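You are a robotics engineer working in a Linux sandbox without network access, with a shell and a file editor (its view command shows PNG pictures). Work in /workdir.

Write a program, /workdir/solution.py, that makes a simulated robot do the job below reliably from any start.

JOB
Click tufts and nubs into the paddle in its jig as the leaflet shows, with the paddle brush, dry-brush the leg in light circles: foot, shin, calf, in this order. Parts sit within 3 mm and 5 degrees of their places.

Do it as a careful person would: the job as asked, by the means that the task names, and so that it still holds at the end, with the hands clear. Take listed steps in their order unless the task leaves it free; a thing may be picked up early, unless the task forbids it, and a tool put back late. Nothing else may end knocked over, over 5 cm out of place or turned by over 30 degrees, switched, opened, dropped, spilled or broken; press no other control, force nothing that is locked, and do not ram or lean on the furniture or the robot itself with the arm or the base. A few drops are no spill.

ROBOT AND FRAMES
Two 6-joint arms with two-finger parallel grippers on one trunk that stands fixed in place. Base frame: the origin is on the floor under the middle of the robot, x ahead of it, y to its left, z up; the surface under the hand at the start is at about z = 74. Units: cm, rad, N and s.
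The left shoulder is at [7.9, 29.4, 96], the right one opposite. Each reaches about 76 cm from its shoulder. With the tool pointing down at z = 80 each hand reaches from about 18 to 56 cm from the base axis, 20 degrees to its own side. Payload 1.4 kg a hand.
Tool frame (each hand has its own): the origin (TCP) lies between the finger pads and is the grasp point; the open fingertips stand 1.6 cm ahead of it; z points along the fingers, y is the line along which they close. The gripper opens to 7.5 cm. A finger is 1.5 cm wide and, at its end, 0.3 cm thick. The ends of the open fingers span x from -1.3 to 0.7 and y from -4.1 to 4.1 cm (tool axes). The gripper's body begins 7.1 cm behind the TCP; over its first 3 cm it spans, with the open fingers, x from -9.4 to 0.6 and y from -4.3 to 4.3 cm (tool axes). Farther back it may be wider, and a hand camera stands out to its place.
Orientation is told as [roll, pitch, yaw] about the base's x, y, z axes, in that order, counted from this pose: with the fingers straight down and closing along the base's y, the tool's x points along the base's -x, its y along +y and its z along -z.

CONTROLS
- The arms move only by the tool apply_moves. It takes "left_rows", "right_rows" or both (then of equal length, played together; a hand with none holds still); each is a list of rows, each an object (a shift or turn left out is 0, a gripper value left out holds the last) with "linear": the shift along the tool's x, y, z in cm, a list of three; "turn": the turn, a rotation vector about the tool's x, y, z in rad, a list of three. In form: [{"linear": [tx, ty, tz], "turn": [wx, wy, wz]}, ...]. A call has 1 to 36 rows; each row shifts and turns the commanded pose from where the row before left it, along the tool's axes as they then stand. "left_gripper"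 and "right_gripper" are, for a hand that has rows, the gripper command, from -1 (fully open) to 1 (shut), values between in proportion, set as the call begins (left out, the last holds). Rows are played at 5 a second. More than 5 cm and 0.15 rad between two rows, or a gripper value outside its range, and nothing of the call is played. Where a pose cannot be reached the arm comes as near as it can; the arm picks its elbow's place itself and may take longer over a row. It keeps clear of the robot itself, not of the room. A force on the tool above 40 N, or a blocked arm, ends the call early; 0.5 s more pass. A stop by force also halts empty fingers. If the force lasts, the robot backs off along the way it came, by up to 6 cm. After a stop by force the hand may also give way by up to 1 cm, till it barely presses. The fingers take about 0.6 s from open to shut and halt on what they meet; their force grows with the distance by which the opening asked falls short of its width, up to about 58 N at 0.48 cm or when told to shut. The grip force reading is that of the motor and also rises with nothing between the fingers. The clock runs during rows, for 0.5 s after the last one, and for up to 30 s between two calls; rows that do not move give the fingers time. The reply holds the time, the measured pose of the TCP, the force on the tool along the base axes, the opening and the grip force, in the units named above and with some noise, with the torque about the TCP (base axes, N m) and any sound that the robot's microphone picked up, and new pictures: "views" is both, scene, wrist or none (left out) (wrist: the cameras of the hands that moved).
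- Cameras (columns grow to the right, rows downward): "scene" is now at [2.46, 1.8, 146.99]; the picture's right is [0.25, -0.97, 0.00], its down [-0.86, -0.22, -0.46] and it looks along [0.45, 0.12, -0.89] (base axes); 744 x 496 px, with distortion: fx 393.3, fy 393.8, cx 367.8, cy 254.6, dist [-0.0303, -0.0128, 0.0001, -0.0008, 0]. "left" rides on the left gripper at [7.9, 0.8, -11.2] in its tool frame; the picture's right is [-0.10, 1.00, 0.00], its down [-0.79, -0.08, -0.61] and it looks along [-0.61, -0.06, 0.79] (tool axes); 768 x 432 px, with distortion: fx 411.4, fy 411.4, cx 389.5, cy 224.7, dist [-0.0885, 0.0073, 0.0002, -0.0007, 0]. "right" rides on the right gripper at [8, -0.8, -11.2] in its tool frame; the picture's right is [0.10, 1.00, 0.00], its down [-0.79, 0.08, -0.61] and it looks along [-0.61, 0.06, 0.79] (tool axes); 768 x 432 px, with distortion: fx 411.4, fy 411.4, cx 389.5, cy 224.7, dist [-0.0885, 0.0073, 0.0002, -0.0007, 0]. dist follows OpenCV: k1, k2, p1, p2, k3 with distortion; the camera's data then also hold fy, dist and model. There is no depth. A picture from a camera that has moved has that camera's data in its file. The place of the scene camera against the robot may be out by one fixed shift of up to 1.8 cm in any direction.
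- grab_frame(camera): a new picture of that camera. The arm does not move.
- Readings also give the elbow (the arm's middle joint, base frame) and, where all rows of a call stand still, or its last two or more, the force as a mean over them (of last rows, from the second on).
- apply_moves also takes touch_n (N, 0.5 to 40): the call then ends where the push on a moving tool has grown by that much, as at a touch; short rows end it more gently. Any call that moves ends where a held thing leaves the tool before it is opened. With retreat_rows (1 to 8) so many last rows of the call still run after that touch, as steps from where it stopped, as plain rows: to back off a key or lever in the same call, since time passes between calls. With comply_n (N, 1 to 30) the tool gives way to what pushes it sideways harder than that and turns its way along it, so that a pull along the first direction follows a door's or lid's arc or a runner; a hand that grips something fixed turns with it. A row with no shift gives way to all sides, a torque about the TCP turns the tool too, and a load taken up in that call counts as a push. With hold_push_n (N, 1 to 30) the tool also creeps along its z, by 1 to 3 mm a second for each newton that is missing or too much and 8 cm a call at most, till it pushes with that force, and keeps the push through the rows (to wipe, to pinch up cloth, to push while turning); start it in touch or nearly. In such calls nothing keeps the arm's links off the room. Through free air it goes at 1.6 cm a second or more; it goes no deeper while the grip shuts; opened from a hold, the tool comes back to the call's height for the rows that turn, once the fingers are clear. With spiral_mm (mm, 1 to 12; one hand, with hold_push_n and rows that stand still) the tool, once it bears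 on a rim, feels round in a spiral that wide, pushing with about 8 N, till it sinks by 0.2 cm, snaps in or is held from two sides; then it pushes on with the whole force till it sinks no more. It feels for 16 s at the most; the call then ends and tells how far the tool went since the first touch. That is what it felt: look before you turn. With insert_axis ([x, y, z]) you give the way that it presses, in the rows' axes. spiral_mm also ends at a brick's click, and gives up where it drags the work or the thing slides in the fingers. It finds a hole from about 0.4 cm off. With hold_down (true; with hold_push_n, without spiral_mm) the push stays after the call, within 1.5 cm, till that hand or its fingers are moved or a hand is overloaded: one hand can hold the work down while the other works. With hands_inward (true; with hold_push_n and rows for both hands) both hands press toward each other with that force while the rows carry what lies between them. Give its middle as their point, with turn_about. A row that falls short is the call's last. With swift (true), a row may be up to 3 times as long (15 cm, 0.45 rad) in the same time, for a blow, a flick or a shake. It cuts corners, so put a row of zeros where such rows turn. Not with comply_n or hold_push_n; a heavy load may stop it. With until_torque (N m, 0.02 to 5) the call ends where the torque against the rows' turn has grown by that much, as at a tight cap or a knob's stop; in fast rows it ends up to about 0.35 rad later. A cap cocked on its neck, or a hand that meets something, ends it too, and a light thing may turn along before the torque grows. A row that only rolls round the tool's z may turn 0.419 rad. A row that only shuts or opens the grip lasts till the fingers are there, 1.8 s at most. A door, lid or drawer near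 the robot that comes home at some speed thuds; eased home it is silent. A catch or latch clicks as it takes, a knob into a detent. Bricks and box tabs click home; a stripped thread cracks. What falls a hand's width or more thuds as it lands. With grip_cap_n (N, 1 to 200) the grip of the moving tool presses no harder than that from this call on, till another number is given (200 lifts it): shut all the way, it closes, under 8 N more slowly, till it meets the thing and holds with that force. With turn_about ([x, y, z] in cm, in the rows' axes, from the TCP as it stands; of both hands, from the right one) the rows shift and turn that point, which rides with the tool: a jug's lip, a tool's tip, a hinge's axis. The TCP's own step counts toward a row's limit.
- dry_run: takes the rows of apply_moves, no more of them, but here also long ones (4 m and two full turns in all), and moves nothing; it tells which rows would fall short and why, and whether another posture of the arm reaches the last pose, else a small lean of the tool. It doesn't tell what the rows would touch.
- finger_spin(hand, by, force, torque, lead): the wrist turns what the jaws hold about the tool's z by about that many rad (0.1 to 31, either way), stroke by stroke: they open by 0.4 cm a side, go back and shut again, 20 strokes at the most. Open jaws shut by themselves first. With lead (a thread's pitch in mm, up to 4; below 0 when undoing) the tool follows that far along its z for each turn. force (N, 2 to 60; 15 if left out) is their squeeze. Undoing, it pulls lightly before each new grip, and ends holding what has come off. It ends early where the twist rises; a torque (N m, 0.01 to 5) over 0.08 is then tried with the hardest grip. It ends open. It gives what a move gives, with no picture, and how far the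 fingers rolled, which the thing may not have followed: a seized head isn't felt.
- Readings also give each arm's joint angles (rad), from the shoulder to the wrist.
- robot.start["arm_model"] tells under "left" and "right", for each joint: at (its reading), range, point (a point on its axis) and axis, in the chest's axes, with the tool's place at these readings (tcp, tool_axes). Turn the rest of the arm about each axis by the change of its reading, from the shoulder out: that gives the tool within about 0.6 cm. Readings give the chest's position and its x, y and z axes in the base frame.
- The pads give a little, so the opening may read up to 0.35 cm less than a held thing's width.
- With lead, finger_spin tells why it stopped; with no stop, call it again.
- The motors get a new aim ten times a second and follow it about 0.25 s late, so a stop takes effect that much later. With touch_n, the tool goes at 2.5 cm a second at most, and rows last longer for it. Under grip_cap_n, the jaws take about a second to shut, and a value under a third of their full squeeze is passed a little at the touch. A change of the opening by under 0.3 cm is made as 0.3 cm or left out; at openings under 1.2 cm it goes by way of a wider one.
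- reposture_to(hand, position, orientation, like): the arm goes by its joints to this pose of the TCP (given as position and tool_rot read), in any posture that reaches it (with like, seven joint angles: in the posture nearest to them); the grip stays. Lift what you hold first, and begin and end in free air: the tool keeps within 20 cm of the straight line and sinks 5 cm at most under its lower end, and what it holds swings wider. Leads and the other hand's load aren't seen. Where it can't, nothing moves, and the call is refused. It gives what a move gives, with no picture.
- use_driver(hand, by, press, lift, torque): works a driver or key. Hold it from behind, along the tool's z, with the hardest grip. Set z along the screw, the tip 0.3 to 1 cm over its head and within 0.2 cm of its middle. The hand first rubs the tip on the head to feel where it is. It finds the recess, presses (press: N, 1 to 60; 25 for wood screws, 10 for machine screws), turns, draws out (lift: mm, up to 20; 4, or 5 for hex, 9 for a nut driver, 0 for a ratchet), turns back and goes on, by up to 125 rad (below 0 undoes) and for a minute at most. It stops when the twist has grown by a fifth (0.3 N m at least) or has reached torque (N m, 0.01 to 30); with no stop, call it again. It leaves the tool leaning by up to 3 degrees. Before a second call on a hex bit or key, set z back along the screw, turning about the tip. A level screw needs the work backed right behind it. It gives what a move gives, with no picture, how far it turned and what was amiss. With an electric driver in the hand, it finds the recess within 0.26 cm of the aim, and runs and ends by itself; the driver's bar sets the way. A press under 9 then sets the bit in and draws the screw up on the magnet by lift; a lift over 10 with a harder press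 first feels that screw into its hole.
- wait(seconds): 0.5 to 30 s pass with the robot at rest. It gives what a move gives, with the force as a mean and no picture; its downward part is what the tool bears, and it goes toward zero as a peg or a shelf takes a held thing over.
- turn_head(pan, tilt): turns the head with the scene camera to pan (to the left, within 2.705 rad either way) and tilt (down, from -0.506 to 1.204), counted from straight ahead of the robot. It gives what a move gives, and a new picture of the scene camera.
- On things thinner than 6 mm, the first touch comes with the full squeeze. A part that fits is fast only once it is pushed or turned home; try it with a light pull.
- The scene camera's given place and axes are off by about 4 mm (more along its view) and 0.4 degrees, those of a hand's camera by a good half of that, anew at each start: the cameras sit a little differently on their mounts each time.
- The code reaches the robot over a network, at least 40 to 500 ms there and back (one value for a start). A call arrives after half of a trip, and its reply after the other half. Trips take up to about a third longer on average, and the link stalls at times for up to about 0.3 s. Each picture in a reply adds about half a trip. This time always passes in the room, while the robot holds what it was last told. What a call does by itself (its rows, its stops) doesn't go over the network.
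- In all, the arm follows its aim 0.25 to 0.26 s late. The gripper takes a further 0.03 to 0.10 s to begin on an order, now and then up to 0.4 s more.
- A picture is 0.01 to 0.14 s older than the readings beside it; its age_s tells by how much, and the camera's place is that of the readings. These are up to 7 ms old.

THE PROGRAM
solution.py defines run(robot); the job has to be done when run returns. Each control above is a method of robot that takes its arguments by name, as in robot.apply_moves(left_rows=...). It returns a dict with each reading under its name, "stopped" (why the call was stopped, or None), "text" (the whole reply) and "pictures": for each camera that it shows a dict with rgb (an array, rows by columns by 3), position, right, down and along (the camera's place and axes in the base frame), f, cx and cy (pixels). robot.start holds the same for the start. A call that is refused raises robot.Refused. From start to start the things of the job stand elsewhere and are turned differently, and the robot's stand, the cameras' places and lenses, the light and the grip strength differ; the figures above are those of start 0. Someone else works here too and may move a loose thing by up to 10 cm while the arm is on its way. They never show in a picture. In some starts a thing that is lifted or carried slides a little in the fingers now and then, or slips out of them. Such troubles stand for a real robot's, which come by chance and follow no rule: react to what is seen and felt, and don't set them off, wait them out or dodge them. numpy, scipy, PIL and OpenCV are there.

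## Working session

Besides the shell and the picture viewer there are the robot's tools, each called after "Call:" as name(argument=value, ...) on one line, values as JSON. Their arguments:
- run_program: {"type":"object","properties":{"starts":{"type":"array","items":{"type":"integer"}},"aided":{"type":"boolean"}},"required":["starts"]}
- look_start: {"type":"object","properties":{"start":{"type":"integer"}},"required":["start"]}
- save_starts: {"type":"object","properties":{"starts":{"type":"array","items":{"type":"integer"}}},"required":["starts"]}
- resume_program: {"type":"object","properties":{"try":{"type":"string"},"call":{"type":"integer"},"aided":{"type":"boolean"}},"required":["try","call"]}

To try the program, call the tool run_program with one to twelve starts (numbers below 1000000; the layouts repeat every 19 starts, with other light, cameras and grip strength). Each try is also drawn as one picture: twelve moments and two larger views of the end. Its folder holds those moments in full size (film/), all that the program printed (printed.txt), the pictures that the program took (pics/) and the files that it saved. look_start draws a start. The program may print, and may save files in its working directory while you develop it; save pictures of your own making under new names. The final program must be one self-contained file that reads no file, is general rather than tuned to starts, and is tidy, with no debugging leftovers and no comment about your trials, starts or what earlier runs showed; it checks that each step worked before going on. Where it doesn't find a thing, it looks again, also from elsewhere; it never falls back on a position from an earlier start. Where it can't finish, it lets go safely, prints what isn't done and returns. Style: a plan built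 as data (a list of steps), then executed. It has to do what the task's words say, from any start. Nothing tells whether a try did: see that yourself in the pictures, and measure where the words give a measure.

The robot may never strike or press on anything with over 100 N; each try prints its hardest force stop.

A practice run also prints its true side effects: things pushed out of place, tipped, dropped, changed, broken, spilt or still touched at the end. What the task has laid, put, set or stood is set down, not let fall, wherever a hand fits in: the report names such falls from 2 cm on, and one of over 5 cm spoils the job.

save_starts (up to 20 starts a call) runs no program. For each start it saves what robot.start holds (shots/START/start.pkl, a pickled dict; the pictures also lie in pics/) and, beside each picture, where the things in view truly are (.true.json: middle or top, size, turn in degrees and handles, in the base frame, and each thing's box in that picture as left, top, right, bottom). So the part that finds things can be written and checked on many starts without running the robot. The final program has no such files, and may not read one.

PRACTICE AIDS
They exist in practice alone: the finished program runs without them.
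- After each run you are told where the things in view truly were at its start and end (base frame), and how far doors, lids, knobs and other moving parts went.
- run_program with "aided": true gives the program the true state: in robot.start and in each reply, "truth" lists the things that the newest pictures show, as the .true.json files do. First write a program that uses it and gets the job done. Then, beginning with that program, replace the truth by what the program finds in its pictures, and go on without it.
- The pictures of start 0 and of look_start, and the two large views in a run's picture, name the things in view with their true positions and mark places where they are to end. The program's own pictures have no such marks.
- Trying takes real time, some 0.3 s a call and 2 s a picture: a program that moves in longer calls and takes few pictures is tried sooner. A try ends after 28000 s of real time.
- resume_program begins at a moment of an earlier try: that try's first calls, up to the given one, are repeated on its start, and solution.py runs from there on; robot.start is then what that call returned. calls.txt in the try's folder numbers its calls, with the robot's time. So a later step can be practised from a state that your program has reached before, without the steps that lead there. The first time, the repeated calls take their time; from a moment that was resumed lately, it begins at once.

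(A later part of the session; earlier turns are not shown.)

View /workdir/v/a.png

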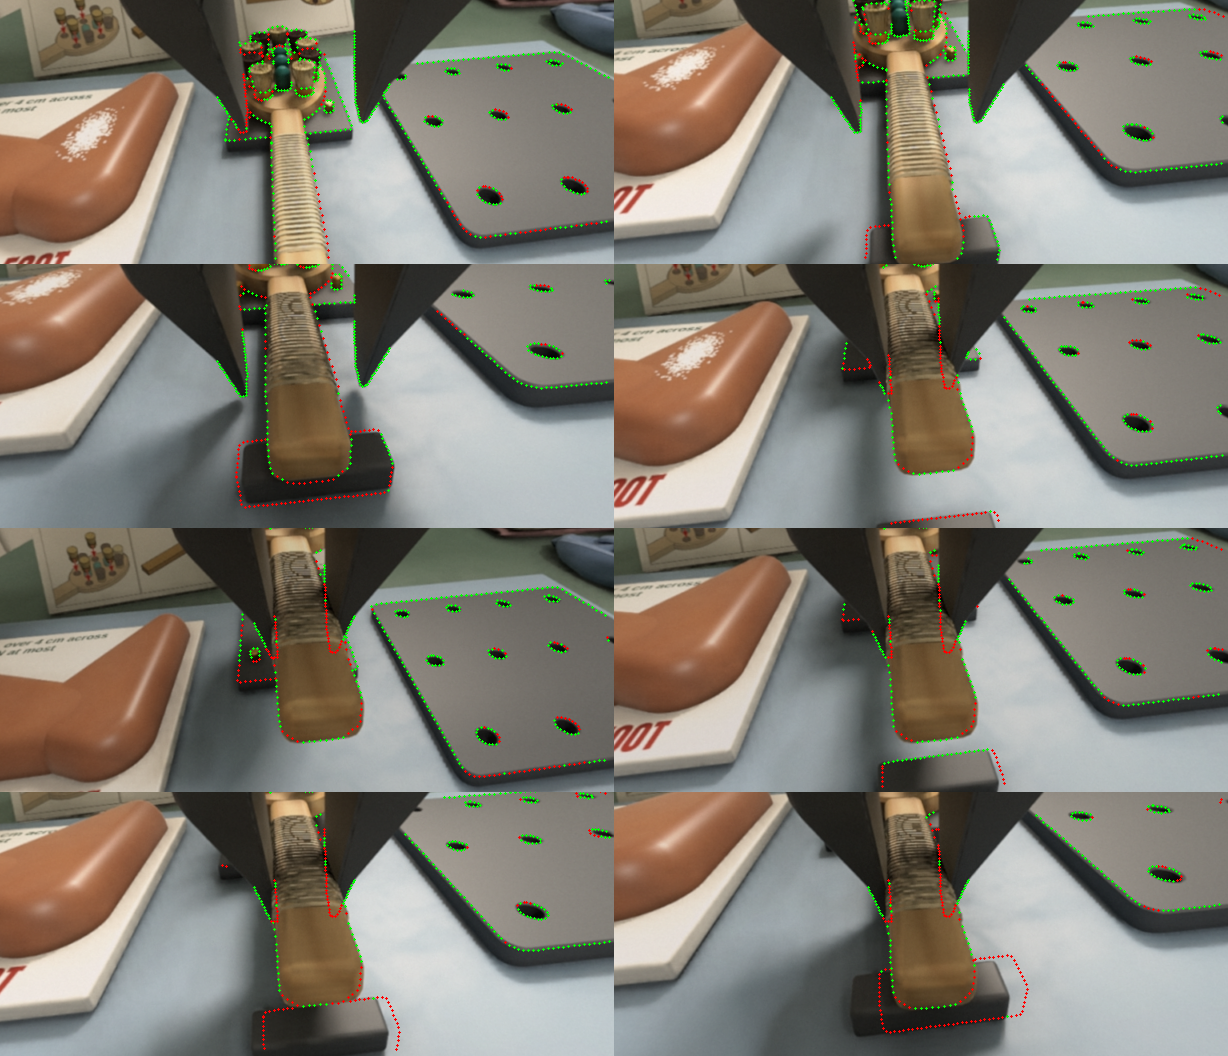

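```bash
cd /workdir && ls dev && wc -l dev/p*.py && cat dev/p1_geometry.py dev/p2_vision.py
```

```text
an10.py
an11.py
an12.py
an13.py
an14.py
an15.py
an16.py
an17.py
an18.py
an19.py
an2.py
an3.py
an4.py
an5.py
an6.py
an7.py
an8.py
an9.py
ba.py
build.sh
dbg.py
e1.py
e2.py
e3.py
e4.py
e5.py
e6.py
e7.py
ed.py
j.pkl
j2.pkl
jl.py
k1.pkl
k2.pkl
legviews.pkl
lib0.py
mock.py
n.py
o.sh
p1_geometry.py
p2_vision.py
p3_arm.py
p4_bench.py
p5_assembly.py
p6_brush.py
p7_leg.py
p9_plan.py
plot.py
r0.py
rb.py
reach.py
refine.py
replay.py
s.py
sheet.py
t1.py
t10.py
t11.py
t12.py
t13.py
t14.py
t15.py
t16.py
t17.py
t18.py
t2.py
t3.py
t4.py
t5.py
t6.py
t7.py
t8.py
t9.py
views.pkl
z_debug.py
  191 dev/p1_geometry.py
  154 dev/p2_vision.py
  208 dev/p3_arm.py
  217 dev/p4_bench.py
  199 dev/p5_assembly.py
   98 dev/p6_brush.py
   40 dev/p7_leg.py
   19 dev/p9_plan.py
   17 dev/plot.py
 1143 total
"""Assemble the paddle brush in its jig, dry-brush the practice leg, put the brush back.

The arms' readings are off by degrees, so every fine move is guided by a hand camera:
outlines of a small 3D model are fitted to the picture. Lengths are in cm. The working
frame is the board's: origin under the middle of the jig, x toward the paddle's tip,
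z the height above the floor.
"""
from collections import namedtuple
from itertools import product

import cv2
import numpy as np
from scipy.optimize import linear_sum_assignment
from scipy.spatial.transform import Rotation


class Failed(Exception):
    """A step could not be done."""


# ---------------------------------------------------------------- poses

UP = np.array([0.0, 0.0, 1.0])
TOOL_DOWN = np.diag([-1.0, 1.0, -1.0])
norm = np.linalg.norm


def rot(vector):
    return cv2.Rodrigues(np.array(vector, float))[0]


def rotvec(matrix):
    return Rotation.from_matrix(matrix).as_rotvec()


def pose(place=(0, 0, 0), axes=np.eye(3)):
    out = np.eye(4)
    out[:3, :3], out[:3, 3] = axes, place
    return out


def inverse(frame):
    return pose(-frame[:3, :3].T @ frame[:3, 3], frame[:3, :3].T)


def apply(frame, points):
    return np.asarray(points, float) @ frame[:3, :3].T + frame[:3, 3]


def moved(frame, change):
    """The frame shifted by change[:3] and turned about its own origin by change[3:]."""
    return pose(frame[:3, 3] + change[:3], rot(change[3:]) @ frame[:3, :3])


def gap(start, goal):
    """The change with which moved() takes start to goal."""
    return np.r_[goal[:3, 3] - start[:3, 3], rotvec(goal[:3, :3] @ start[:3, :3].T)]


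def raised(frame, height):
    return pose(UP * height) @ frame


def tool_axes(heading, tilt):
    """Fingers closing level, pointing down and leaning by tilt toward the heading."""
    return rot(UP * heading) @ rot([0, -tilt, 0]) @ TOOL_DOWN


def heading_of(vector):
    return float(np.arctan2(vector[1], vector[0]))


def angle_between(a, b):
    return float(np.arctan2(norm(np.cross(a, b)), np.dot(a, b)))


# ---------------------------------------------------------------- the things' shapes

BOARD_Z, PLATE_Z, FACE_Z = 75.4, 76.6, 78.2   # tops of the board, of rack and jig, of the paddle
SKIN_Z = 79.17                                # top of the leg
PEG = 0.7                                     # length of a part's peg
HEIGHT = {"nub": 2.6, "pale": 3.3, "dark": 3.3}
WIDTH = {"nub": 1.4, "pale": 1.8, "dark": 1.8}
HOLES = {
    "middle far": (2.2, 0), "middle": (0, 0), "middle near": (-2.2, 0), "tip": (4.93, 0),
    "first left": (3.55, 1.84), "first right": (3.55, -1.84),
    "second left": (1.29, 2.53), "second right": (1.29, -2.53),
    "third left": (-1.12, 2.49), "third right": (-1.12, -2.49),
    "fourth left": (-3.32, 1.71), "fourth right": (-3.32, -1.71),
}
LEAFLET = (   # which part goes where, in the leaflet's order
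    [("nub", hole) for hole in ("middle far", "middle", "middle near")] + [("pale", "tip")]
    + [("dark", f"{pair} {side}") for pair in ("first", "third") for side in ("right", "left")]
    + [("pale", f"{pair} {side}") for pair in ("second", "fourth") for side in ("right", "left")])
SOCKETS = [(x, y) for x in (-14.3, -6.8, 0.7) for y in (-11.5, -17.0, -22.5, -28.0)]
IN_JIG = pose((0, 0, FACE_Z))                 # the paddle's frame lies on its face
COLOUR = {
    "wood": (215, 175, 115), "hole": (35, 25, 22), "plate": (115, 115, 113),
    "shade": (55, 57, 58), "board": (170, 190, 205), "brass": (165, 120, 35),
    "pale": (195, 175, 120), "dark": (60, 40, 35), "nub": (30, 125, 115), "finger": (45, 43, 40),
    "cord": (215, 190, 140), "card": (235, 230, 215), "skin": (165, 100, 65),
}

# A convex piece: its corner points, its colour and how far its outline is trusted.
Solid = namedtuple("Solid", "name points colour trust")


def ring(x, y, z, rx, ry=None, count=28):
    turn = np.arange(count) * 2 * np.pi / count
    return np.c_[x + rx * np.cos(turn), y + (ry or rx) * np.sin(turn), np.full(count, z)]


def rounded(x0, x1, y0, y1, z, radius):
    """Points round a rectangle with rounded corners, also along its sides."""
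    xs, ys = np.linspace(x0 + radius, x1 - radius, 16), np.linspace(y0 + radius, y1 - radius, 16)
    corners = [ring(x, y, z, radius, count=16) for x in xs[[0, -1]] for y in ys[[0, -1]]]
    sides = [(x, y, z) for x in xs for y in (y0, y1)] + [(x, y, z) for x in (x0, x1) for y in ys]
    return np.vstack(corners + [sides])


def turned(*profile):
    return np.vstack([ring(0, 0, z, radius) for z, radius in profile])


def placed(solids, frame, name=None):
    return [s._replace(points=apply(frame, s.points), name=s.name if name is None else name) for s in solids]


def masking(solids):
    return [s._replace(trust=0) for s in solids]


def tuft_solids(kind):
    return [Solid("peg", turned((0, 0.42), (0.1, 0.5), (PEG, 0.5)), "brass", 1),
            Solid("ferrule", turned((PEG, 0.73), (1.4, 0.73)), "brass", 1),
            Solid("head", turned((1.4, 0.69), (3.25, 0.93)), kind, 0.4)]


PART = {   # a part's frame lies on the end of its peg
    "pale": tuft_solids("pale"), "dark": tuft_solids("dark"),
    "nub": [Solid("peg", turned((0, 0.42), (0.1, 0.5), (PEG, 0.5)), "nub", 1),
            Solid("head", turned((PEG, 0.69), (2.12, 0.69), (2.35, 0.54), (2.52, 0.37)), "nub", 1)],
}
RACK, JIG = (-16.78, 3.2, -30.75, -8.82), (-6.78, 7.18, -4.97, 4.97)
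BOARD = (
    [Solid("rack side", np.vstack([rounded(*RACK, z, 0.8) for z in (BOARD_Z, PLATE_Z - 0.1)]), "shade", 0),
     Solid("jig side", np.vstack([rounded(*JIG, z, 0.2) for z in (BOARD_Z, PLATE_Z - 0.1)]), "shade", 0),
     Solid("rack", rounded(*RACK, PLATE_Z - 0.12, 0.8), "plate", 0.4),
     Solid("jig", rounded(*JIG, PLATE_Z - 0.06, 0.2), "plate", 0.4)]
    + [Solid("socket", ring(x, y, PLATE_Z, 0.68), "shade", 0.7) for x, y in SOCKETS]
    + [Solid("pin", turned((PLATE_Z, 0.37), (77.44, 0.37)) + (x, y, 0), "brass", 0.7)
       for x in (-4.09, 4.09) for y in (-3.52, 3.52)])


def handle_piece(x0, x1, proud):
    return np.vstack([rounded(x0, x1, -half - proud, half + proud, z, 0.4)
                      for z, half in ((proud, 0.9), (-0.35, 1.2), (-1.25, 1.2), (-1.6 - proud, 0.9))])


def slab(*circles):
    """A flat piece of the leg, with a rounded edge, round some circles (x, y, radius)."""
    return np.vstack([ring(x, y, z, radius - inset, count=36) for x, y, radius in circles
                      for z, inset in ((-2.77, 0), (-1.6, 0.12), (-0.5, 0.71), (0, 1.8))])


PADDLE = (
    [Solid("handle", handle_piece(-20.15, -5, 0), "wood", 0.3), Solid("cord", handle_piece(-17.7, -8.6, 0.08), "cord", 0.2),
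     Solid("paddle", np.vstack([ring(0.2, 0, z, 6.06 - inset, 3.96 - inset, 64)
                                for z, inset in ((0, 0.23), (-0.25, 0), (-1.3, 0), (-1.6, 0.3))]), "wood", 0.5)]
    + [Solid("hole", ring(x, y, 0, 0.64), "hole", 1) for x, y in HOLES.values()])
LEG = [   # the leg's frame lies over the middle of its card, level with the skin
    Solid("card", np.vstack([rounded(-10, 10, -20, 20, z, 0.1) for z in (-3.77, -2.77)]), "card", 0.5),
    Solid("foot", slab((-4.43, -16.01, 2.85), (7.09, -17.27, 1.85), (-2.88, -13.4, 3.3)), "skin", 1),
    Solid("shin", slab((-0.59, 5.05, 6.05), (-3.25, -12.77, 3.09)), "skin", 1),
    Solid("calf", slab((-0.6, 13.54, 5.77), (-0.59, 5.05, 6.05)), "skin", 1)]
PATCHES = {"foot": (-0.7, -15.6, 0), "shin": (-1.9, -3.8, 0), "calf": (-0.7, 9.6, 0)}


def finger_solids(opening):
    """The gripper in its tool frame, from cross sections (z, back x, front x, thickness)."""
    sections = [(1.5, -0.57, 0.62, 0.28), (-1.41, -2.81, 0.68, 0.75), (-5.4, -5.6, 0.9, 2.7), (-9, -8, 0.9, 2.7)]
    solids = []
    for side in (-1, 1):
        for name, pieces, trust in (("fingertip", sections[:2], 1), ("finger", sections[1:], 0)):
            points = [(x, side * (opening / 2 + y), z) for z, back, front, thick in pieces
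                      for x in (back, front) for y in (0, thick)]
            solids.append(Solid(name, np.array(points), "finger", trust))
    body = [(x, y, z) for x in (-9, 1.2) for y in (-4, 4) for z in (-6.6, -9)]
    return solids + [Solid("body", np.array(body, float), "finger", 0)]


# ---------------------------------------------------------------- fitting outlines to pictures

CHANNELS = np.array([[0.25, 0.25, 0.25], [0.7, 0, -0.7], [0.45, -0.9, 0.45]], np.float32)
EDGE = 3.0    # the slope of colour, per pixel, from which an edge counts

# Samples of a model's visible outlines, with the change of colour expected across each.
Outline = namedtuple("Outline", "points pixels normals contrast trust owner")
# A fitted pose, the share of the outline that was found, and that share and its count by name.
Fit = namedtuple("Fit", "frame support by_name")


class View:
    """A picture with its distortion taken out."""

    def __init__(self, picture):
        self.focal = np.array([picture["f"], picture.get("fy", picture["f"])])
        self.centre = np.array([picture["cx"], picture["cy"]])
        matrix = np.array([[self.focal[0], 0, self.centre[0]], [0, self.focal[1], self.centre[1]], [0, 0, 1]])
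        self.rgb = cv2.undistort(np.ascontiguousarray(picture["rgb"], np.uint8), matrix,
                                 np.array(picture.get("dist", np.zeros(5)), float))
        self.size = np.array(self.rgb.shape[1::-1])
        axes = np.array([picture["right"], picture["down"], picture["along"]], float).T
        self.frame = pose(picture["position"], Rotation.from_matrix(axes).as_matrix())
        self.colours = cv2.GaussianBlur(cv2.transform(self.rgb.astype(np.float32), CHANNELS), (0, 0), 0.9)

    def project(self, points):
        return points[..., :2] / points[..., 2:] * self.focal + self.centre

    def rays(self, pixels):
        flat = (np.asarray(pixels, float) - self.centre) / self.focal
        return np.concatenate([flat, np.ones(flat.shape[:-1] + (1,))], -1)

    def inside(self, pixels, margin=5):
        return np.all((pixels >= margin) & (pixels < self.size - margin), -1)

    def sample(self, pixels):
        return cv2.remap(self.colours, pixels.astype(np.float32), None, cv2.INTER_LINEAR,
                         borderMode=cv2.BORDER_REPLICATE)

    def paint(self, solids):
        """Paints solids (camera frame, hindmost first): who owns each pixel, and their hulls."""
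        owners = np.full(self.rgb.shape[:2], len(solids), np.uint8)
        hulls = {}
        for index, solid in enumerate(solids):
            points = solid.points[solid.points[:, 2] > 1.5]
            if len(points) < 3:
                continue
            pixels = self.project(points)
            if np.any(pixels.max(0) < 0) or np.any(pixels.min(0) > self.size):
                continue
            hull = cv2.convexHull(pixels.astype(np.float32), returnPoints=False)[:, 0]
            cv2.fillConvexPoly(owners, np.round(pixels[hull] * 8).astype(np.int32), index, shift=3)
            hulls[index] = points[np.r_[hull, hull[0]]]
        return owners, hulls

    def outline(self, solids, spacing, backdrop):
        owners, hulls = self.paint(solids)
        rows = [np.zeros((0, 6))]
        for index, corners in hulls.items():
            if not solids[index].trust:
                continue
            pixels = self.project(corners)
            sides = np.diff(pixels, axis=0)
            lengths = norm(sides, axis=1) + 1e-9
            along = np.r_[0, np.cumsum(lengths)]
            at = np.arange(0.5, along[-1], spacing / solids[index].trust ** 0.5)
            side = np.searchsorted(along, at) - 1
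            share = ((at - along[side]) / lengths[side])[:, None]
            near, far = (1 - share) / corners[side, 2:], share / corners[side + 1, 2:]
            points = (near * corners[side] + far * corners[side + 1]) / (near + far)
            normals = sides[side, ::-1] * (1, -1) / lengths[side, None]
            rows.append(np.c_[points, normals, np.full(len(at), index)])
        rows = np.vstack(rows)
        rows = rows[self.inside(self.project(rows[:, :3]))]
        points, normals, owner = rows[:, :3], rows[:, 3:5], rows[:, 5].astype(int)
        pixels = self.project(points)
        inner, outer, beyond = (owners[tuple(np.round(pixels + normals * step).astype(int).T[::-1])]
                                for step in (-2, 2, 4))
        colours = np.array([COLOUR[s.colour] for s in solids] + [COLOUR[backdrop]]) @ CHANNELS.T
        contrast = colours[outer] - colours[owner]
        strength = norm(contrast, axis=1)
        keep = (inner == owner) & (strength > 25)
        for other in (outer, beyond):
            keep &= (other < owner) | (other == len(solids))
        trust = np.array([s.trust for s in solids])[owner]
        return Outline(points[keep], pixels[keep], normals[keep],
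                       contrast[keep] / strength[keep, None], trust[keep], owner[keep])

    def best_shift(self, outline, reach):
        """The shift in the picture that lays the outline on most edges."""
        pick = slice(None, None, 1 + len(outline.pixels) // 250)
        steps = np.arange(-reach, reach + 1, 3.0)
        shifts = np.stack(np.meshgrid(steps, steps), -1).reshape(-1, 2)
        at, across = outline.pixels[pick, None] + shifts, 2.5 * outline.normals[pick, None]
        change = np.einsum("nsc,nc->ns", self.sample(at + across) - self.sample(at - across), outline.contrast[pick])
        score = outline.trust[pick] @ np.clip(change, -10, 35)
        return shifts[np.argmax(score * (1 - 0.1 * (norm(shifts, axis=1) / reach) ** 2))]

    def edges(self, outline, reach, shift=0):
        """The best edge on each sample's normal, and whether it is a clear one."""
        steps = np.arange(-reach - 2, reach + 3.0)
        start = outline.pixels + shift
        profile = np.einsum("nsc,nc->ns", self.sample(start[:, None] + outline.normals[:, None] * steps[:, None]),
                            outline.contrast)
        slope = (profile[:, 2:] - profile[:, :-2]) / 2
        before, here, after = slope[:, :-2], slope[:, 1:-1], slope[:, 2:]
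        merit = np.where((here >= before) & (here > after), here, 0) / (1 + (steps[2:-2] / reach) ** 2)
        best = np.arange(len(start)), merit.argmax(1)
        bend = np.minimum(before[best] - 2 * here[best] + after[best], -1e-3)
        offset = steps[2:-2][best[1]] + np.clip(0.5 * (before[best] - after[best]) / bend, -1, 1)
        return start + outline.normals * offset[:, None], (merit[best] > 0) & (here[best] > EDGE)

    def fit(self, solids, guess, freedom, reach=0, behind=(), front=(), spacing=4.0, backdrop="board"):
        """Fits a rigid model's pose (camera frame). The columns of freedom are the changes of
        the guess to be expected; behind and front are other solids, in the camera frame."""
        amounts = np.zeros(freedom.shape[1])
        frame = guess
        for stage, width in enumerate((7, 5, 3, 2)):
            scene = masking(behind) + placed(solids, frame) + masking(front)
            outline = self.outline(scene, spacing, backdrop)
            if len(outline.pixels) < 8:
                return Fit(guess, 0.0, {})
            shift = self.best_shift(outline, reach) if reach and stage == 0 else 0
            targets, clear = self.edges(outline, width, shift)
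            own = apply(inverse(frame), outline.points)
            for scale in (50.0, width / 2, width / 3, width / 3)[min(stage, 1):]:
                points = apply(frame, own)
                misses = np.sum((targets - self.project(points)) * outline.normals, 1)
                sideways = outline.normals * self.focal / points[:, 2:]
                pull = np.c_[sideways, -np.sum(sideways * points[:, :2], 1) / points[:, 2]]
                slopes = np.c_[pull, np.cross(points - frame[:3, 3], pull)] @ freedom
                weighted = slopes.T * (clear * outline.trust / (1 + (misses / scale) ** 2))
                amounts += np.linalg.solve(weighted @ slopes + np.eye(len(amounts)), weighted @ misses - amounts)
                frame = moved(guess, freedom @ amounts)
        found = clear & (np.abs(misses) < 1.5)
        names = [scene[index].name for index in outline.owner]
        by_name = {}
        for name in set(names):
            mine = found[[other == name for other in names]]
            by_name[name] = (float(mine.mean()), len(mine))
        return Fit(frame, float(np.average(found, weights=outline.trust)), by_name)


def leeway(shift, turn, axes=np.eye(3), lever=(0, 0, 0)):
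    """Freedom for View.fit: shifts along and turns about the axes; lever leads from the
    turns' pivot to the model's origin."""
    turns = axes * turn
    return np.block([[axes * shift, np.cross(turns.T, lever).T], [np.zeros((3, 3)), turns]])


def far_first(solids, eye):
    return sorted(solids, key=lambda s: -norm(s.points.mean(0) - eye))
```

```bash
cd /workdir && cat dev/p3_arm.py dev/p4_bench.py
```

```text
# ---------------------------------------------------------------- the arms

JOINTS = [0, 1, 3, 4, 5, 6]           # the third reading belongs to no joint
FINGERTIP = np.array([0, 0, 1.55])
WIDE = 7.5                            # the widest opening
TRAIL = np.array([2.5, 4.5, 2, 9.5, 0, 0]) / 1000    # how far each joint stays behind its command
GIVE = 0.01 / np.array([270, 270, 270, 28, 28, 28])  # how far each joint gives, rad per N cm


class Link:
    """The robot's controls and its newest readings."""

    def __init__(self, robot):
        self.robot, self.reply = robot, robot.start
        self.clicks = 0

    def __call__(self, control, **arguments):
        try:
            self.reply = {**self.reply, **getattr(self.robot, control)(**arguments)}
        except self.robot.Refused as refusal:
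            raise Failed(f"{control} was refused: {refusal}") from None
        self.clicks += "snap" in self.reply["text"]
        return self.reply

    def view(self, camera):
        if camera not in self.reply["pictures"]:
            self("grab_frame", camera=camera)
        return View(self.reply["pictures"][camera])


class Arm:
    """One arm. Goals are true poses in the board's frame; moves are queued, then played."""

    def __init__(self, link, side):
        self.link, self.side = link, side
        model, chest = link.reply["arm_model"][side], np.array(link.reply["chest position"], float)
        self.zero, self.limits, pivots, axes = (np.array(model[key], float)[JOINTS]
                                                for key in ("at", "range", "point", "axis"))
        self.pivots, self.axes = pivots + chest, axes / norm(axes, axis=1, keepdims=True)
        self.zero_tool = pose(model["tcp"] + chest, Rotation.from_matrix(np.array(model["tool_axes"]).T).as_matrix())
        self.base = pose()              # the robot's base, seen from the board
        self.offsets = np.zeros(6)      # what the true joint angles have beyond their readings
        self.doubt = np.diag(np.r_[0.02, 0.012, 0.012, 0.07, 0.07, 0.07, 1.5, 1.5, 1.0] ** 2)
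        self.slack = np.zeros(6)        # what the last picture showed beyond base and offsets
        self.joints = self.aim = self.solve(self.read, self.zero)[0]    # as read and as commanded
        self.trail = np.zeros(6)
        self.command, self.rows = self.read, []
        self.eye = inverse(self.read) @ link.view(side).frame
        self.seen_from = None           # where the tool was when it last saw the board

    # ---- readings

    def reading(self, name):
        return np.array(self.link.reply[f"{self.side}_{name}"], float)

    @property
    def read(self):
        axes = Rotation.from_euler("xyz", self.reading("tool_rot")).as_matrix() @ TOOL_DOWN
        return pose(self.reading("position"), axes)

    @property
    def opening(self):
        return float(self.reading("opening"))

    @property
    def push(self):
        """The upward force on the tool, with the joints' friction in it."""
        return self.reading("ft_force")[2]

    @property
    def frame(self):
        return self.bent((0, 0, 0))

    def bent(self, wrist):
        """The tool's pose if the wrist's joints are off by so much more."""
        return moved(self.base @ self.forward(self.joints + self.offsets + (0, 0, 0, *wrist))[0], self.slack)

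    @property
    def camera(self):
        return self.frame @ self.eye

    @property
    def fingers(self):
        return placed(finger_solids(self.opening), self.frame)

    def bearing(self, place):
        """The heading from the shoulder to a place."""
        return heading_of(np.asarray(place)[:2] - apply(self.base, self.pivots[0])[:2])

    # ---- kinematics

    def forward(self, joints):
        """The tool's pose and Jacobian in the base frame."""
        chain, pivots, axes = pose(), [], []
        for pivot, axis, angle in zip(self.pivots, self.axes, joints - self.zero):
            pivots.append(apply(chain, pivot))
            axes.append(chain[:3, :3] @ axis)
            turn = chain[:3, :3] @ rot(axis * angle)
            chain = pose(pivots[-1] - turn @ pivot, turn)
        tool = chain @ self.zero_tool
        return tool, np.hstack([np.cross(axes, tool[:3, 3] - pivots), axes]).T

    def solve(self, tool, joints, offsets=0.0, margin=0.0):
        """The joint readings that come nearest to a pose in the base frame, and what they lack
        to it. They keep a margin from their limits, and more from a straight elbow."""
        weights = np.array([1, 1, 1, 8, 8, 8])
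        low, high = self.limits[:, 0] + margin, self.limits[:, 1] - margin
        low[2] += margin and margin + 0.38
        for _ in range(30):
            reached, jacobian = self.forward(joints + offsets)
            miss, jacobian = gap(reached, tool) * weights, jacobian * weights[:, None]
            for _ in range(2):
                step = np.linalg.solve(jacobian.T @ jacobian + 0.3 * np.eye(6), jacobian.T @ miss)
                jacobian = jacobian * np.where(step > 0, joints < high, joints > low)
            if norm(step) < 1e-4:
                break
            joints = np.clip(joints + step * min(1, 0.3 / np.abs(step).max()), low, high)
        return joints, miss / weights

    def joints_for(self, goal, margin=0.04):
        return self.solve(inverse(self.base) @ moved(goal, -self.slack), self.aim, self.offsets, margin)

    def reaches(self, goal):
        return norm(self.joints_for(goal, 0.16)[1]) < 0.01

    def correct(self, seen):
        """Kalman update of the joint offsets and of the base's place from a seen tool pose."""
        change, base = np.zeros(9), self.base
        for _ in range(3):
            tool, jacobian = self.forward(self.joints + self.offsets + change[:6])
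            slopes = np.hstack([np.kron(np.eye(2), base[:3, :3]) @ jacobian, np.eye(6, 3)])
            noise = np.diag(np.repeat([0.15, 0.008], 3) ** 2)
            gain = self.doubt @ slopes.T @ np.linalg.inv(slopes @ self.doubt @ slopes.T + noise)
            change = gain @ (gap(pose(change[6:]) @ base @ tool, seen) + slopes @ change)
        self.offsets, self.base = self.offsets + change[:6], pose(change[6:]) @ base
        self.doubt += np.diag(np.repeat([0.001, 0.006, 0.01], 3) ** 2) - gain @ slopes @ self.doubt
        self.slack = gap(self.base @ self.forward(self.joints + self.offsets)[0], seen)
        self.seen_from = seen[:3, 3]

    # ---- moves

    def queue(self, end, pace=1.0):
        """Rows to a commanded pose, as straight as the arm can go; pace is the share of full speed."""
        start, change = self.command, gap(self.command, end)
        count = max(1, int(np.ceil(max(norm(change[:3]) / 4.5, norm(change[3:]) / 0.135) / pace)))
        for share in np.arange(1, count + 1) / count:
            self.step_to(self.solve(moved(start, change * share), self.aim, margin=0.03)[0])
        return self

    def step_to(self, joints):
        self.trail, self.aim = np.clip(self.trail + joints - self.aim, -TRAIL, TRAIL), joints
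        size = 9
        while size > 1:
            step = gap(pose(), inverse(self.command) @ self.forward(joints)[0])
            size = max(1, norm(step[:3]) / 4.95, norm(step[3:]) / 0.149)
            self.command = self.command @ moved(pose(), step / size)
            self.rows.append({"linear": (step[:3] / size).tolist(), "turn": (step[3:] / size).tolist()})

    def pause(self, rows=1):
        self.rows += [{"linear": [0, 0, 0]}] * rows
        return self

    def to(self, goal, pace=1.0):
        joints, lack = self.joints_for(goal)
        if norm(lack[:3]) > 1:
            raise Failed(f"the place is out of the {self.side} arm's reach")
        return self.queue(self.forward(joints)[0], pace)

    def shift(self, way, pace=0.4):
        return self.queue(pose(way @ self.base[:3, :3]) @ self.command, pace)

    def rise(self, height, pace=0.4):
        return self.shift(UP * height, pace)

    def press(self, force, pace=0.15):
        """Adds a force to what the tool exerts on something that stays where it is."""
        jacobian = self.forward(self.joints + self.offsets)[1]
        return self.queue(self.forward(self.aim + GIVE * (force @ self.base[:3, :3] @ jacobian[:3]))[0], pace)

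    def nudge(self, goal, point=FINGERTIP, pace=0.15):
        """Changes the command by what a point of the tool lacks to its place at the goal, and by
        the play of the joints that turn back for it. Small turns only unsettle the arm."""
        way, turn = self.miss(goal, point) @ self.base[:3, :3], gap(self.frame, goal)[3:] @ self.base[:3, :3]
        way[:2] -= np.clip(0.2 * way[:2], -0.04, 0.04)
        axes = rot(turn * (norm(turn) > 0.04)) @ self.command[:3, :3]
        end = pose(apply(self.command, point) + way - axes @ point, axes)
        change = self.solve(end, self.aim, margin=0.03)[0] - self.aim
        change += (TRAIL * np.sign(change) - self.trail) * np.minimum(1, np.abs(change) / (0.001 + TRAIL / 2))
        return self.queue(self.forward(self.aim + change)[0], pace).pause()

    def play(self, opening=None, **options):
        """Plays the queued rows and sets the opening as they begin; True if nothing stopped them."""
        rows, self.rows = self.rows or self.pause().rows, []
        if opening is not None:
            options[self.side + "_gripper"] = float(np.clip(1 - 2 * opening / WIDE, -1, 1))
        for first in range(0, len(rows), 36):
            reply = self.link("apply_moves", **{self.side + "_rows": rows[first:first + 36]}, **options)
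            self.joints = self.solve(self.read, self.reading("joint angles")[JOINTS])[0]
            if reply["stopped"] or "out of reach" in reply["text"] or "now the measured" in reply["text"]:
                self.command, self.aim = self.read, self.joints
                return False
        return True

    def miss(self, goal, point=FINGERTIP):
        """From where a point of the tool is to where it would be at the goal."""
        return apply(goal, point) - apply(self.frame, point)


# ---------------------------------------------------------------- where everything is

WRIST_BENDS = sorted(product((0, -0.11, 0.11), repeat=3), key=norm)[1:]


class Thing:
    """Something loose. It rides with its holder (an arm or the paddle), if it has one."""

    def __init__(self, kind, frame):
        self.kind, self.holder, self.offset = kind, None, frame

    @property
    def frame(self):
        return self.holder.frame @ self.offset if self.holder else self.offset

    def put(self, frame, holder=None):
        self.holder, self.offset = holder, inverse(holder.frame) @ frame if holder else frame


def level(shift, turn):
    """Shifts and turns, as for leeway(), of something that slides on a level surface."""
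    return np.array([shift, shift, 0]), turn * UP


class Bench:
    """What is known of the robot and the things, kept up to date from pictures."""

    def __init__(self, robot):
        self.link = Link(robot)
        self.left, self.right = self.arms = Arm(self.link, "left"), Arm(self.link, "right")
        self.paddle = Thing("paddle", IN_JIG)
        self.parts, self.leg = [], None
        self.filled = {}                # hole name: the part that was clicked into it
        self.view = self.viewer = None  # the newest hand picture and the arm that took it

    def other(self, arm):
        return self.right if arm is self.left else self.left

    def part_solids(self, parts, eye):
        solids = []
        for part in sorted(parts, key=lambda p: -norm(p.frame[:3, 3] - eye)):
            pieces = PART[part.kind] if part.holder in self.arms else PART[part.kind][1:]
            solids += far_first(placed(pieces, part.frame, part), eye)
        return solids

    def fit(self, solids, origin, freedom, reach=0, behind=(), front=(), **options):
        """Fits solids to the newest hand picture. All is in the board's frame, the result too:
        where the frame origin goes with them. freedom is the arguments of leeway()."""
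        camera = self.viewer.camera
        back = inverse(camera)
        fit = self.view.fit(placed(solids, inverse(origin)), back @ origin,
                            np.kron(np.eye(2), back[:3, :3]) @ leeway(*freedom), reach,
                            placed(behind, back), placed(front, back), **options)
        return fit._replace(frame=camera @ fit.frame)

    def brush_solids(self, eye):
        fitted = self.part_solids([p for p in self.parts if p.holder is self.paddle], eye)
        if apply(inverse(self.paddle.frame), eye)[2] > 0:
            return placed(PADDLE, self.paddle.frame) + fitted
        return fitted + placed([s for s in PADDLE if s.name != "hole"], self.paddle.frame)

    def layers(self):
        """The solids of the board, of the paddle if it lies there, and of the viewing hand."""
        arm = self.viewer
        eye = arm.camera[:3, 3]
        loose, held = (self.part_solids([p for p in self.parts if p.holder is holder], eye) for holder in (None, arm))
        brush, hand = self.brush_solids(eye), arm.fingers + held
        return (BOARD + loose, [], brush + hand) if self.paddle.holder else (BOARD + loose, brush, hand)

    def look(self, arm):
        """Finds from a new picture where the hand truly is, and how the paddle lies in its jig."""
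        self.view, self.viewer = self.link.view(arm.side), arm
        known = int(arm.seen_from is not None and norm(arm.frame[:3, 3] - arm.seen_from) < 40)
        found = (any(self.find_hand(reaches) for reaches in [(15,)] * known + [(60, 9), (120, 21, 9)])
                 or any(self.find_hand((54, 12), wrist) for wrist in WRIST_BENDS * (not known)))
        if self.paddle.holder:
            return found
        if not found:
            before = self.paddle.frame
            for turn in (0, 0.06, -0.06, 0.13, -0.13):
                self.paddle.put(IN_JIG @ pose(axes=rot(UP * turn)))
                if self.find_hand((60, 9)):
                    break
            else:
                self.paddle.put(before)
                return False
        if norm(arm.frame[:2, 3]) < 12:
            board, paddle, hand = self.layers()
            on_board = self.fit(board, IN_JIG, level(0.2, 0.015), 6, front=paddle + hand)
            on_paddle = self.fit(paddle, self.paddle.frame, level(0.2, 0.015), 6, board, hand)
            if min(on_board.support, on_paddle.support) > 0.45:
                self.paddle.put(IN_JIG @ inverse(on_board.frame) @ on_paddle.frame)
                self.find_hand((6,))
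        return True

    def find_hand(self, reaches, wrist=(0, 0, 0)):
        arm = self.viewer
        board, paddle, hand = self.layers()
        tool = arm.frame
        shown = tool @ inverse(arm.bent(wrist))
        for reach in reaches:
            fit = self.fit(placed(board + paddle, shown), tool, (1, 0.05), reach, front=hand)
            shown = fit.frame @ inverse(tool) @ shown
        if fit.support > 0.5:
            arm.correct(inverse(shown) @ tool)
        return fit.support > 0.5

    def fit_part(self, part, freedom, reach=0):
        """Fits one part, turning it about its head, to the newest hand picture."""
        arm = self.viewer
        eye = arm.camera[:3, 3]
        solids = self.part_solids(self.parts, eye)
        mine = [index for index, solid in enumerate(solids) if solid.name is part]
        behind = BOARD + placed(PADDLE, self.paddle.frame) + solids[:mine[0]] + arm.fingers
        return self.fit(solids[mine[0]:mine[-1] + 1], part.frame, freedom, reach, behind, solids[mine[-1] + 1:],
                        spacing=2.0)


def park(bench, arm):
    """Takes the open hand up and out to its own side."""
    side = np.sign(arm.pivots[0, 1])
    spot = pose(arm.pivots[0] + (21, 15 * side, 6), tool_axes(0.6 * side, 0.1))
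    if norm(gap(arm.command, spot)) > 1:
        arm.rise(np.clip(spot[2, 3] - 4 - arm.command[2, 3], 0, 6), 0.7).queue(spot).play()


def search_from_above(view, camera, sketch, height):
    """The level pose at which a sketch (solids, lowest first) best matches the picture."""
    pitch = 0.5
    low, high = sketch[0].points.min(0)[:2], sketch[0].points.max(0)[:2]
    pattern = np.zeros((*np.round((high - low) / pitch).astype(int), 3), np.float32)
    for solid in sketch:
        corners = np.round((solid.points[:, :2] - low)[:, ::-1] / pitch * 8).astype(np.int32)
        cv2.fillConvexPoly(pattern, cv2.convexHull(corners), (CHANNELS @ COLOUR[solid.colour]).tolist(), shift=3)
    middle = camera[:3, 3] + camera[:3, 2] * (height - camera[2, 3]) / camera[2, 2]
    steps = np.arange(-70, 70, pitch)
    grid = np.stack(np.meshgrid(steps, steps, [height], indexing="ij"), -1)[:, :, 0]
    found = []
    for turn in np.arange(-0.8, 0.81, 0.05):
        frame = pose((*middle[:2], 0), rot(UP * turn))
        points = apply(inverse(camera) @ frame, grid)
        points[..., 2] = np.maximum(points[..., 2], 1)
        match = cv2.matchTemplate(view.sample(view.project(points)), pattern, cv2.TM_CCOEFF_NORMED)
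        row, column = np.unravel_index(match.argmax(), match.shape)
        found.append((match.max(), frame @ pose((steps[row] - low[0], steps[column] - low[1], 0))))
    return max(found, key=lambda entry: entry[0])[1]


def board_in(view):
    """The board's pose in the head camera's frame, or None."""
    model = BOARD + placed(PADDLE, IN_JIG)
    sketch = [Solid("board", rounded(-21, 8, -32, 7, BOARD_Z, 0.1), "board", 0)] + model
    frame = inverse(view.frame) @ search_from_above(view, view.frame, sketch, PLATE_Z)
    for reach in (12, 3):
        fit = view.fit(model, frame, leeway(1.5, np.array([0.004, 0.004, 0.05]), frame[:3, :3], -frame[:3, 2] * PLATE_Z),
                       reach, spacing=2.0)
        frame = fit.frame
    plain = min(fit.by_name.get(name, (0, 0))[0] for name in ("rack", "jig")) > 0.7
    return frame if plain else None


def leg_in(view, board):
    """The leg's pose in the board's frame, from the head camera's picture, or None."""
    sketch = [Solid("board", rounded(-12, 12, -22, 22, 0, 0.1), "board", 0)] + LEG
    frame = board @ raised(search_from_above(view, inverse(board), sketch, SKIN_Z - 1.5), SKIN_Z)
    for reach in (6, 3):
        fit = view.fit(LEG, frame, leeway(*level(1, 0.05), frame[:3, :3]), reach, spacing=2.0)
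        frame = fit.frame
    return inverse(board) @ frame if fit.support > 0.6 else None


def overviews(bench):
    """With the hands parked, yields head pictures that show the board, and its pose in each."""
    for arm in bench.arms:
        park(bench, arm)
    pan, tilt = bench.link.reply["head pan, tilt"]
    for aside, down in ((0, 0), (0.3, -0.1), (-0.3, -0.1), (0.7, -0.2), (-0.7, -0.2), (0, -0.4), (0, 0)):
        bench.link("turn_head", pan=float(pan + aside), tilt=float(min(tilt + down, 1.2)))
        view = bench.link.view("scene")
        board = board_in(view)
        if board is not None:
            yield view, board


def colour_at(view, back, points):
    """The middling colour at some points of the board's frame."""
    pixels = np.clip(view.project(apply(back, points)), 0, view.size - 1)
    return np.median(view.rgb[tuple(np.round(pixels).astype(int).T[::-1])], axis=0)


def unlikeness(colour, plate, kind):
    """How far a colour, taken against that of the grey rack, is from a kind's."""
    ratio = np.log((colour + 15) / (plate + 15) * np.add(COLOUR["plate"], 15) / np.add(COLOUR[kind], 15))
    return norm(ratio - 0.6 * ratio.mean())


def find_board(bench):
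    """Finds the board and what stands in the rack, and where each hand camera truly sits."""
    for arm in bench.arms:
        fit = bench.link.view(arm.side).fit(finger_solids(arm.opening), inverse(arm.eye), leeway(0.17, 0.001), 12,
                                            backdrop="plate")
        if fit.support > 0.5:
            arm.eye = inverse(fit.frame)
    view, board = next(overviews(bench), (None, None))
    if view is None:
        raise Failed("the board is not to be seen")
    for arm in bench.arms:
        seen = view.frame @ board @ IN_JIG
        arm.base = IN_JIG @ inverse(pose(seen[:3, 3], rot(UP * heading_of(seen[:3, 0]))))
    kinds = [kind for kind, _ in LEAFLET]
    costs = [[unlikeness(colour_at(view, board, ring(x, y, PLATE_Z + 1.6, 0.25)),
                         colour_at(view, board, ring(x, y, PLATE_Z, 2.2)), kind) for kind in kinds]
             for x, y in SOCKETS]
    bench.parts = [Thing(kinds[column], pose((*SOCKETS[row], PLATE_Z - PEG)))
                   for row, column in zip(*linear_sum_assignment(costs))]
```

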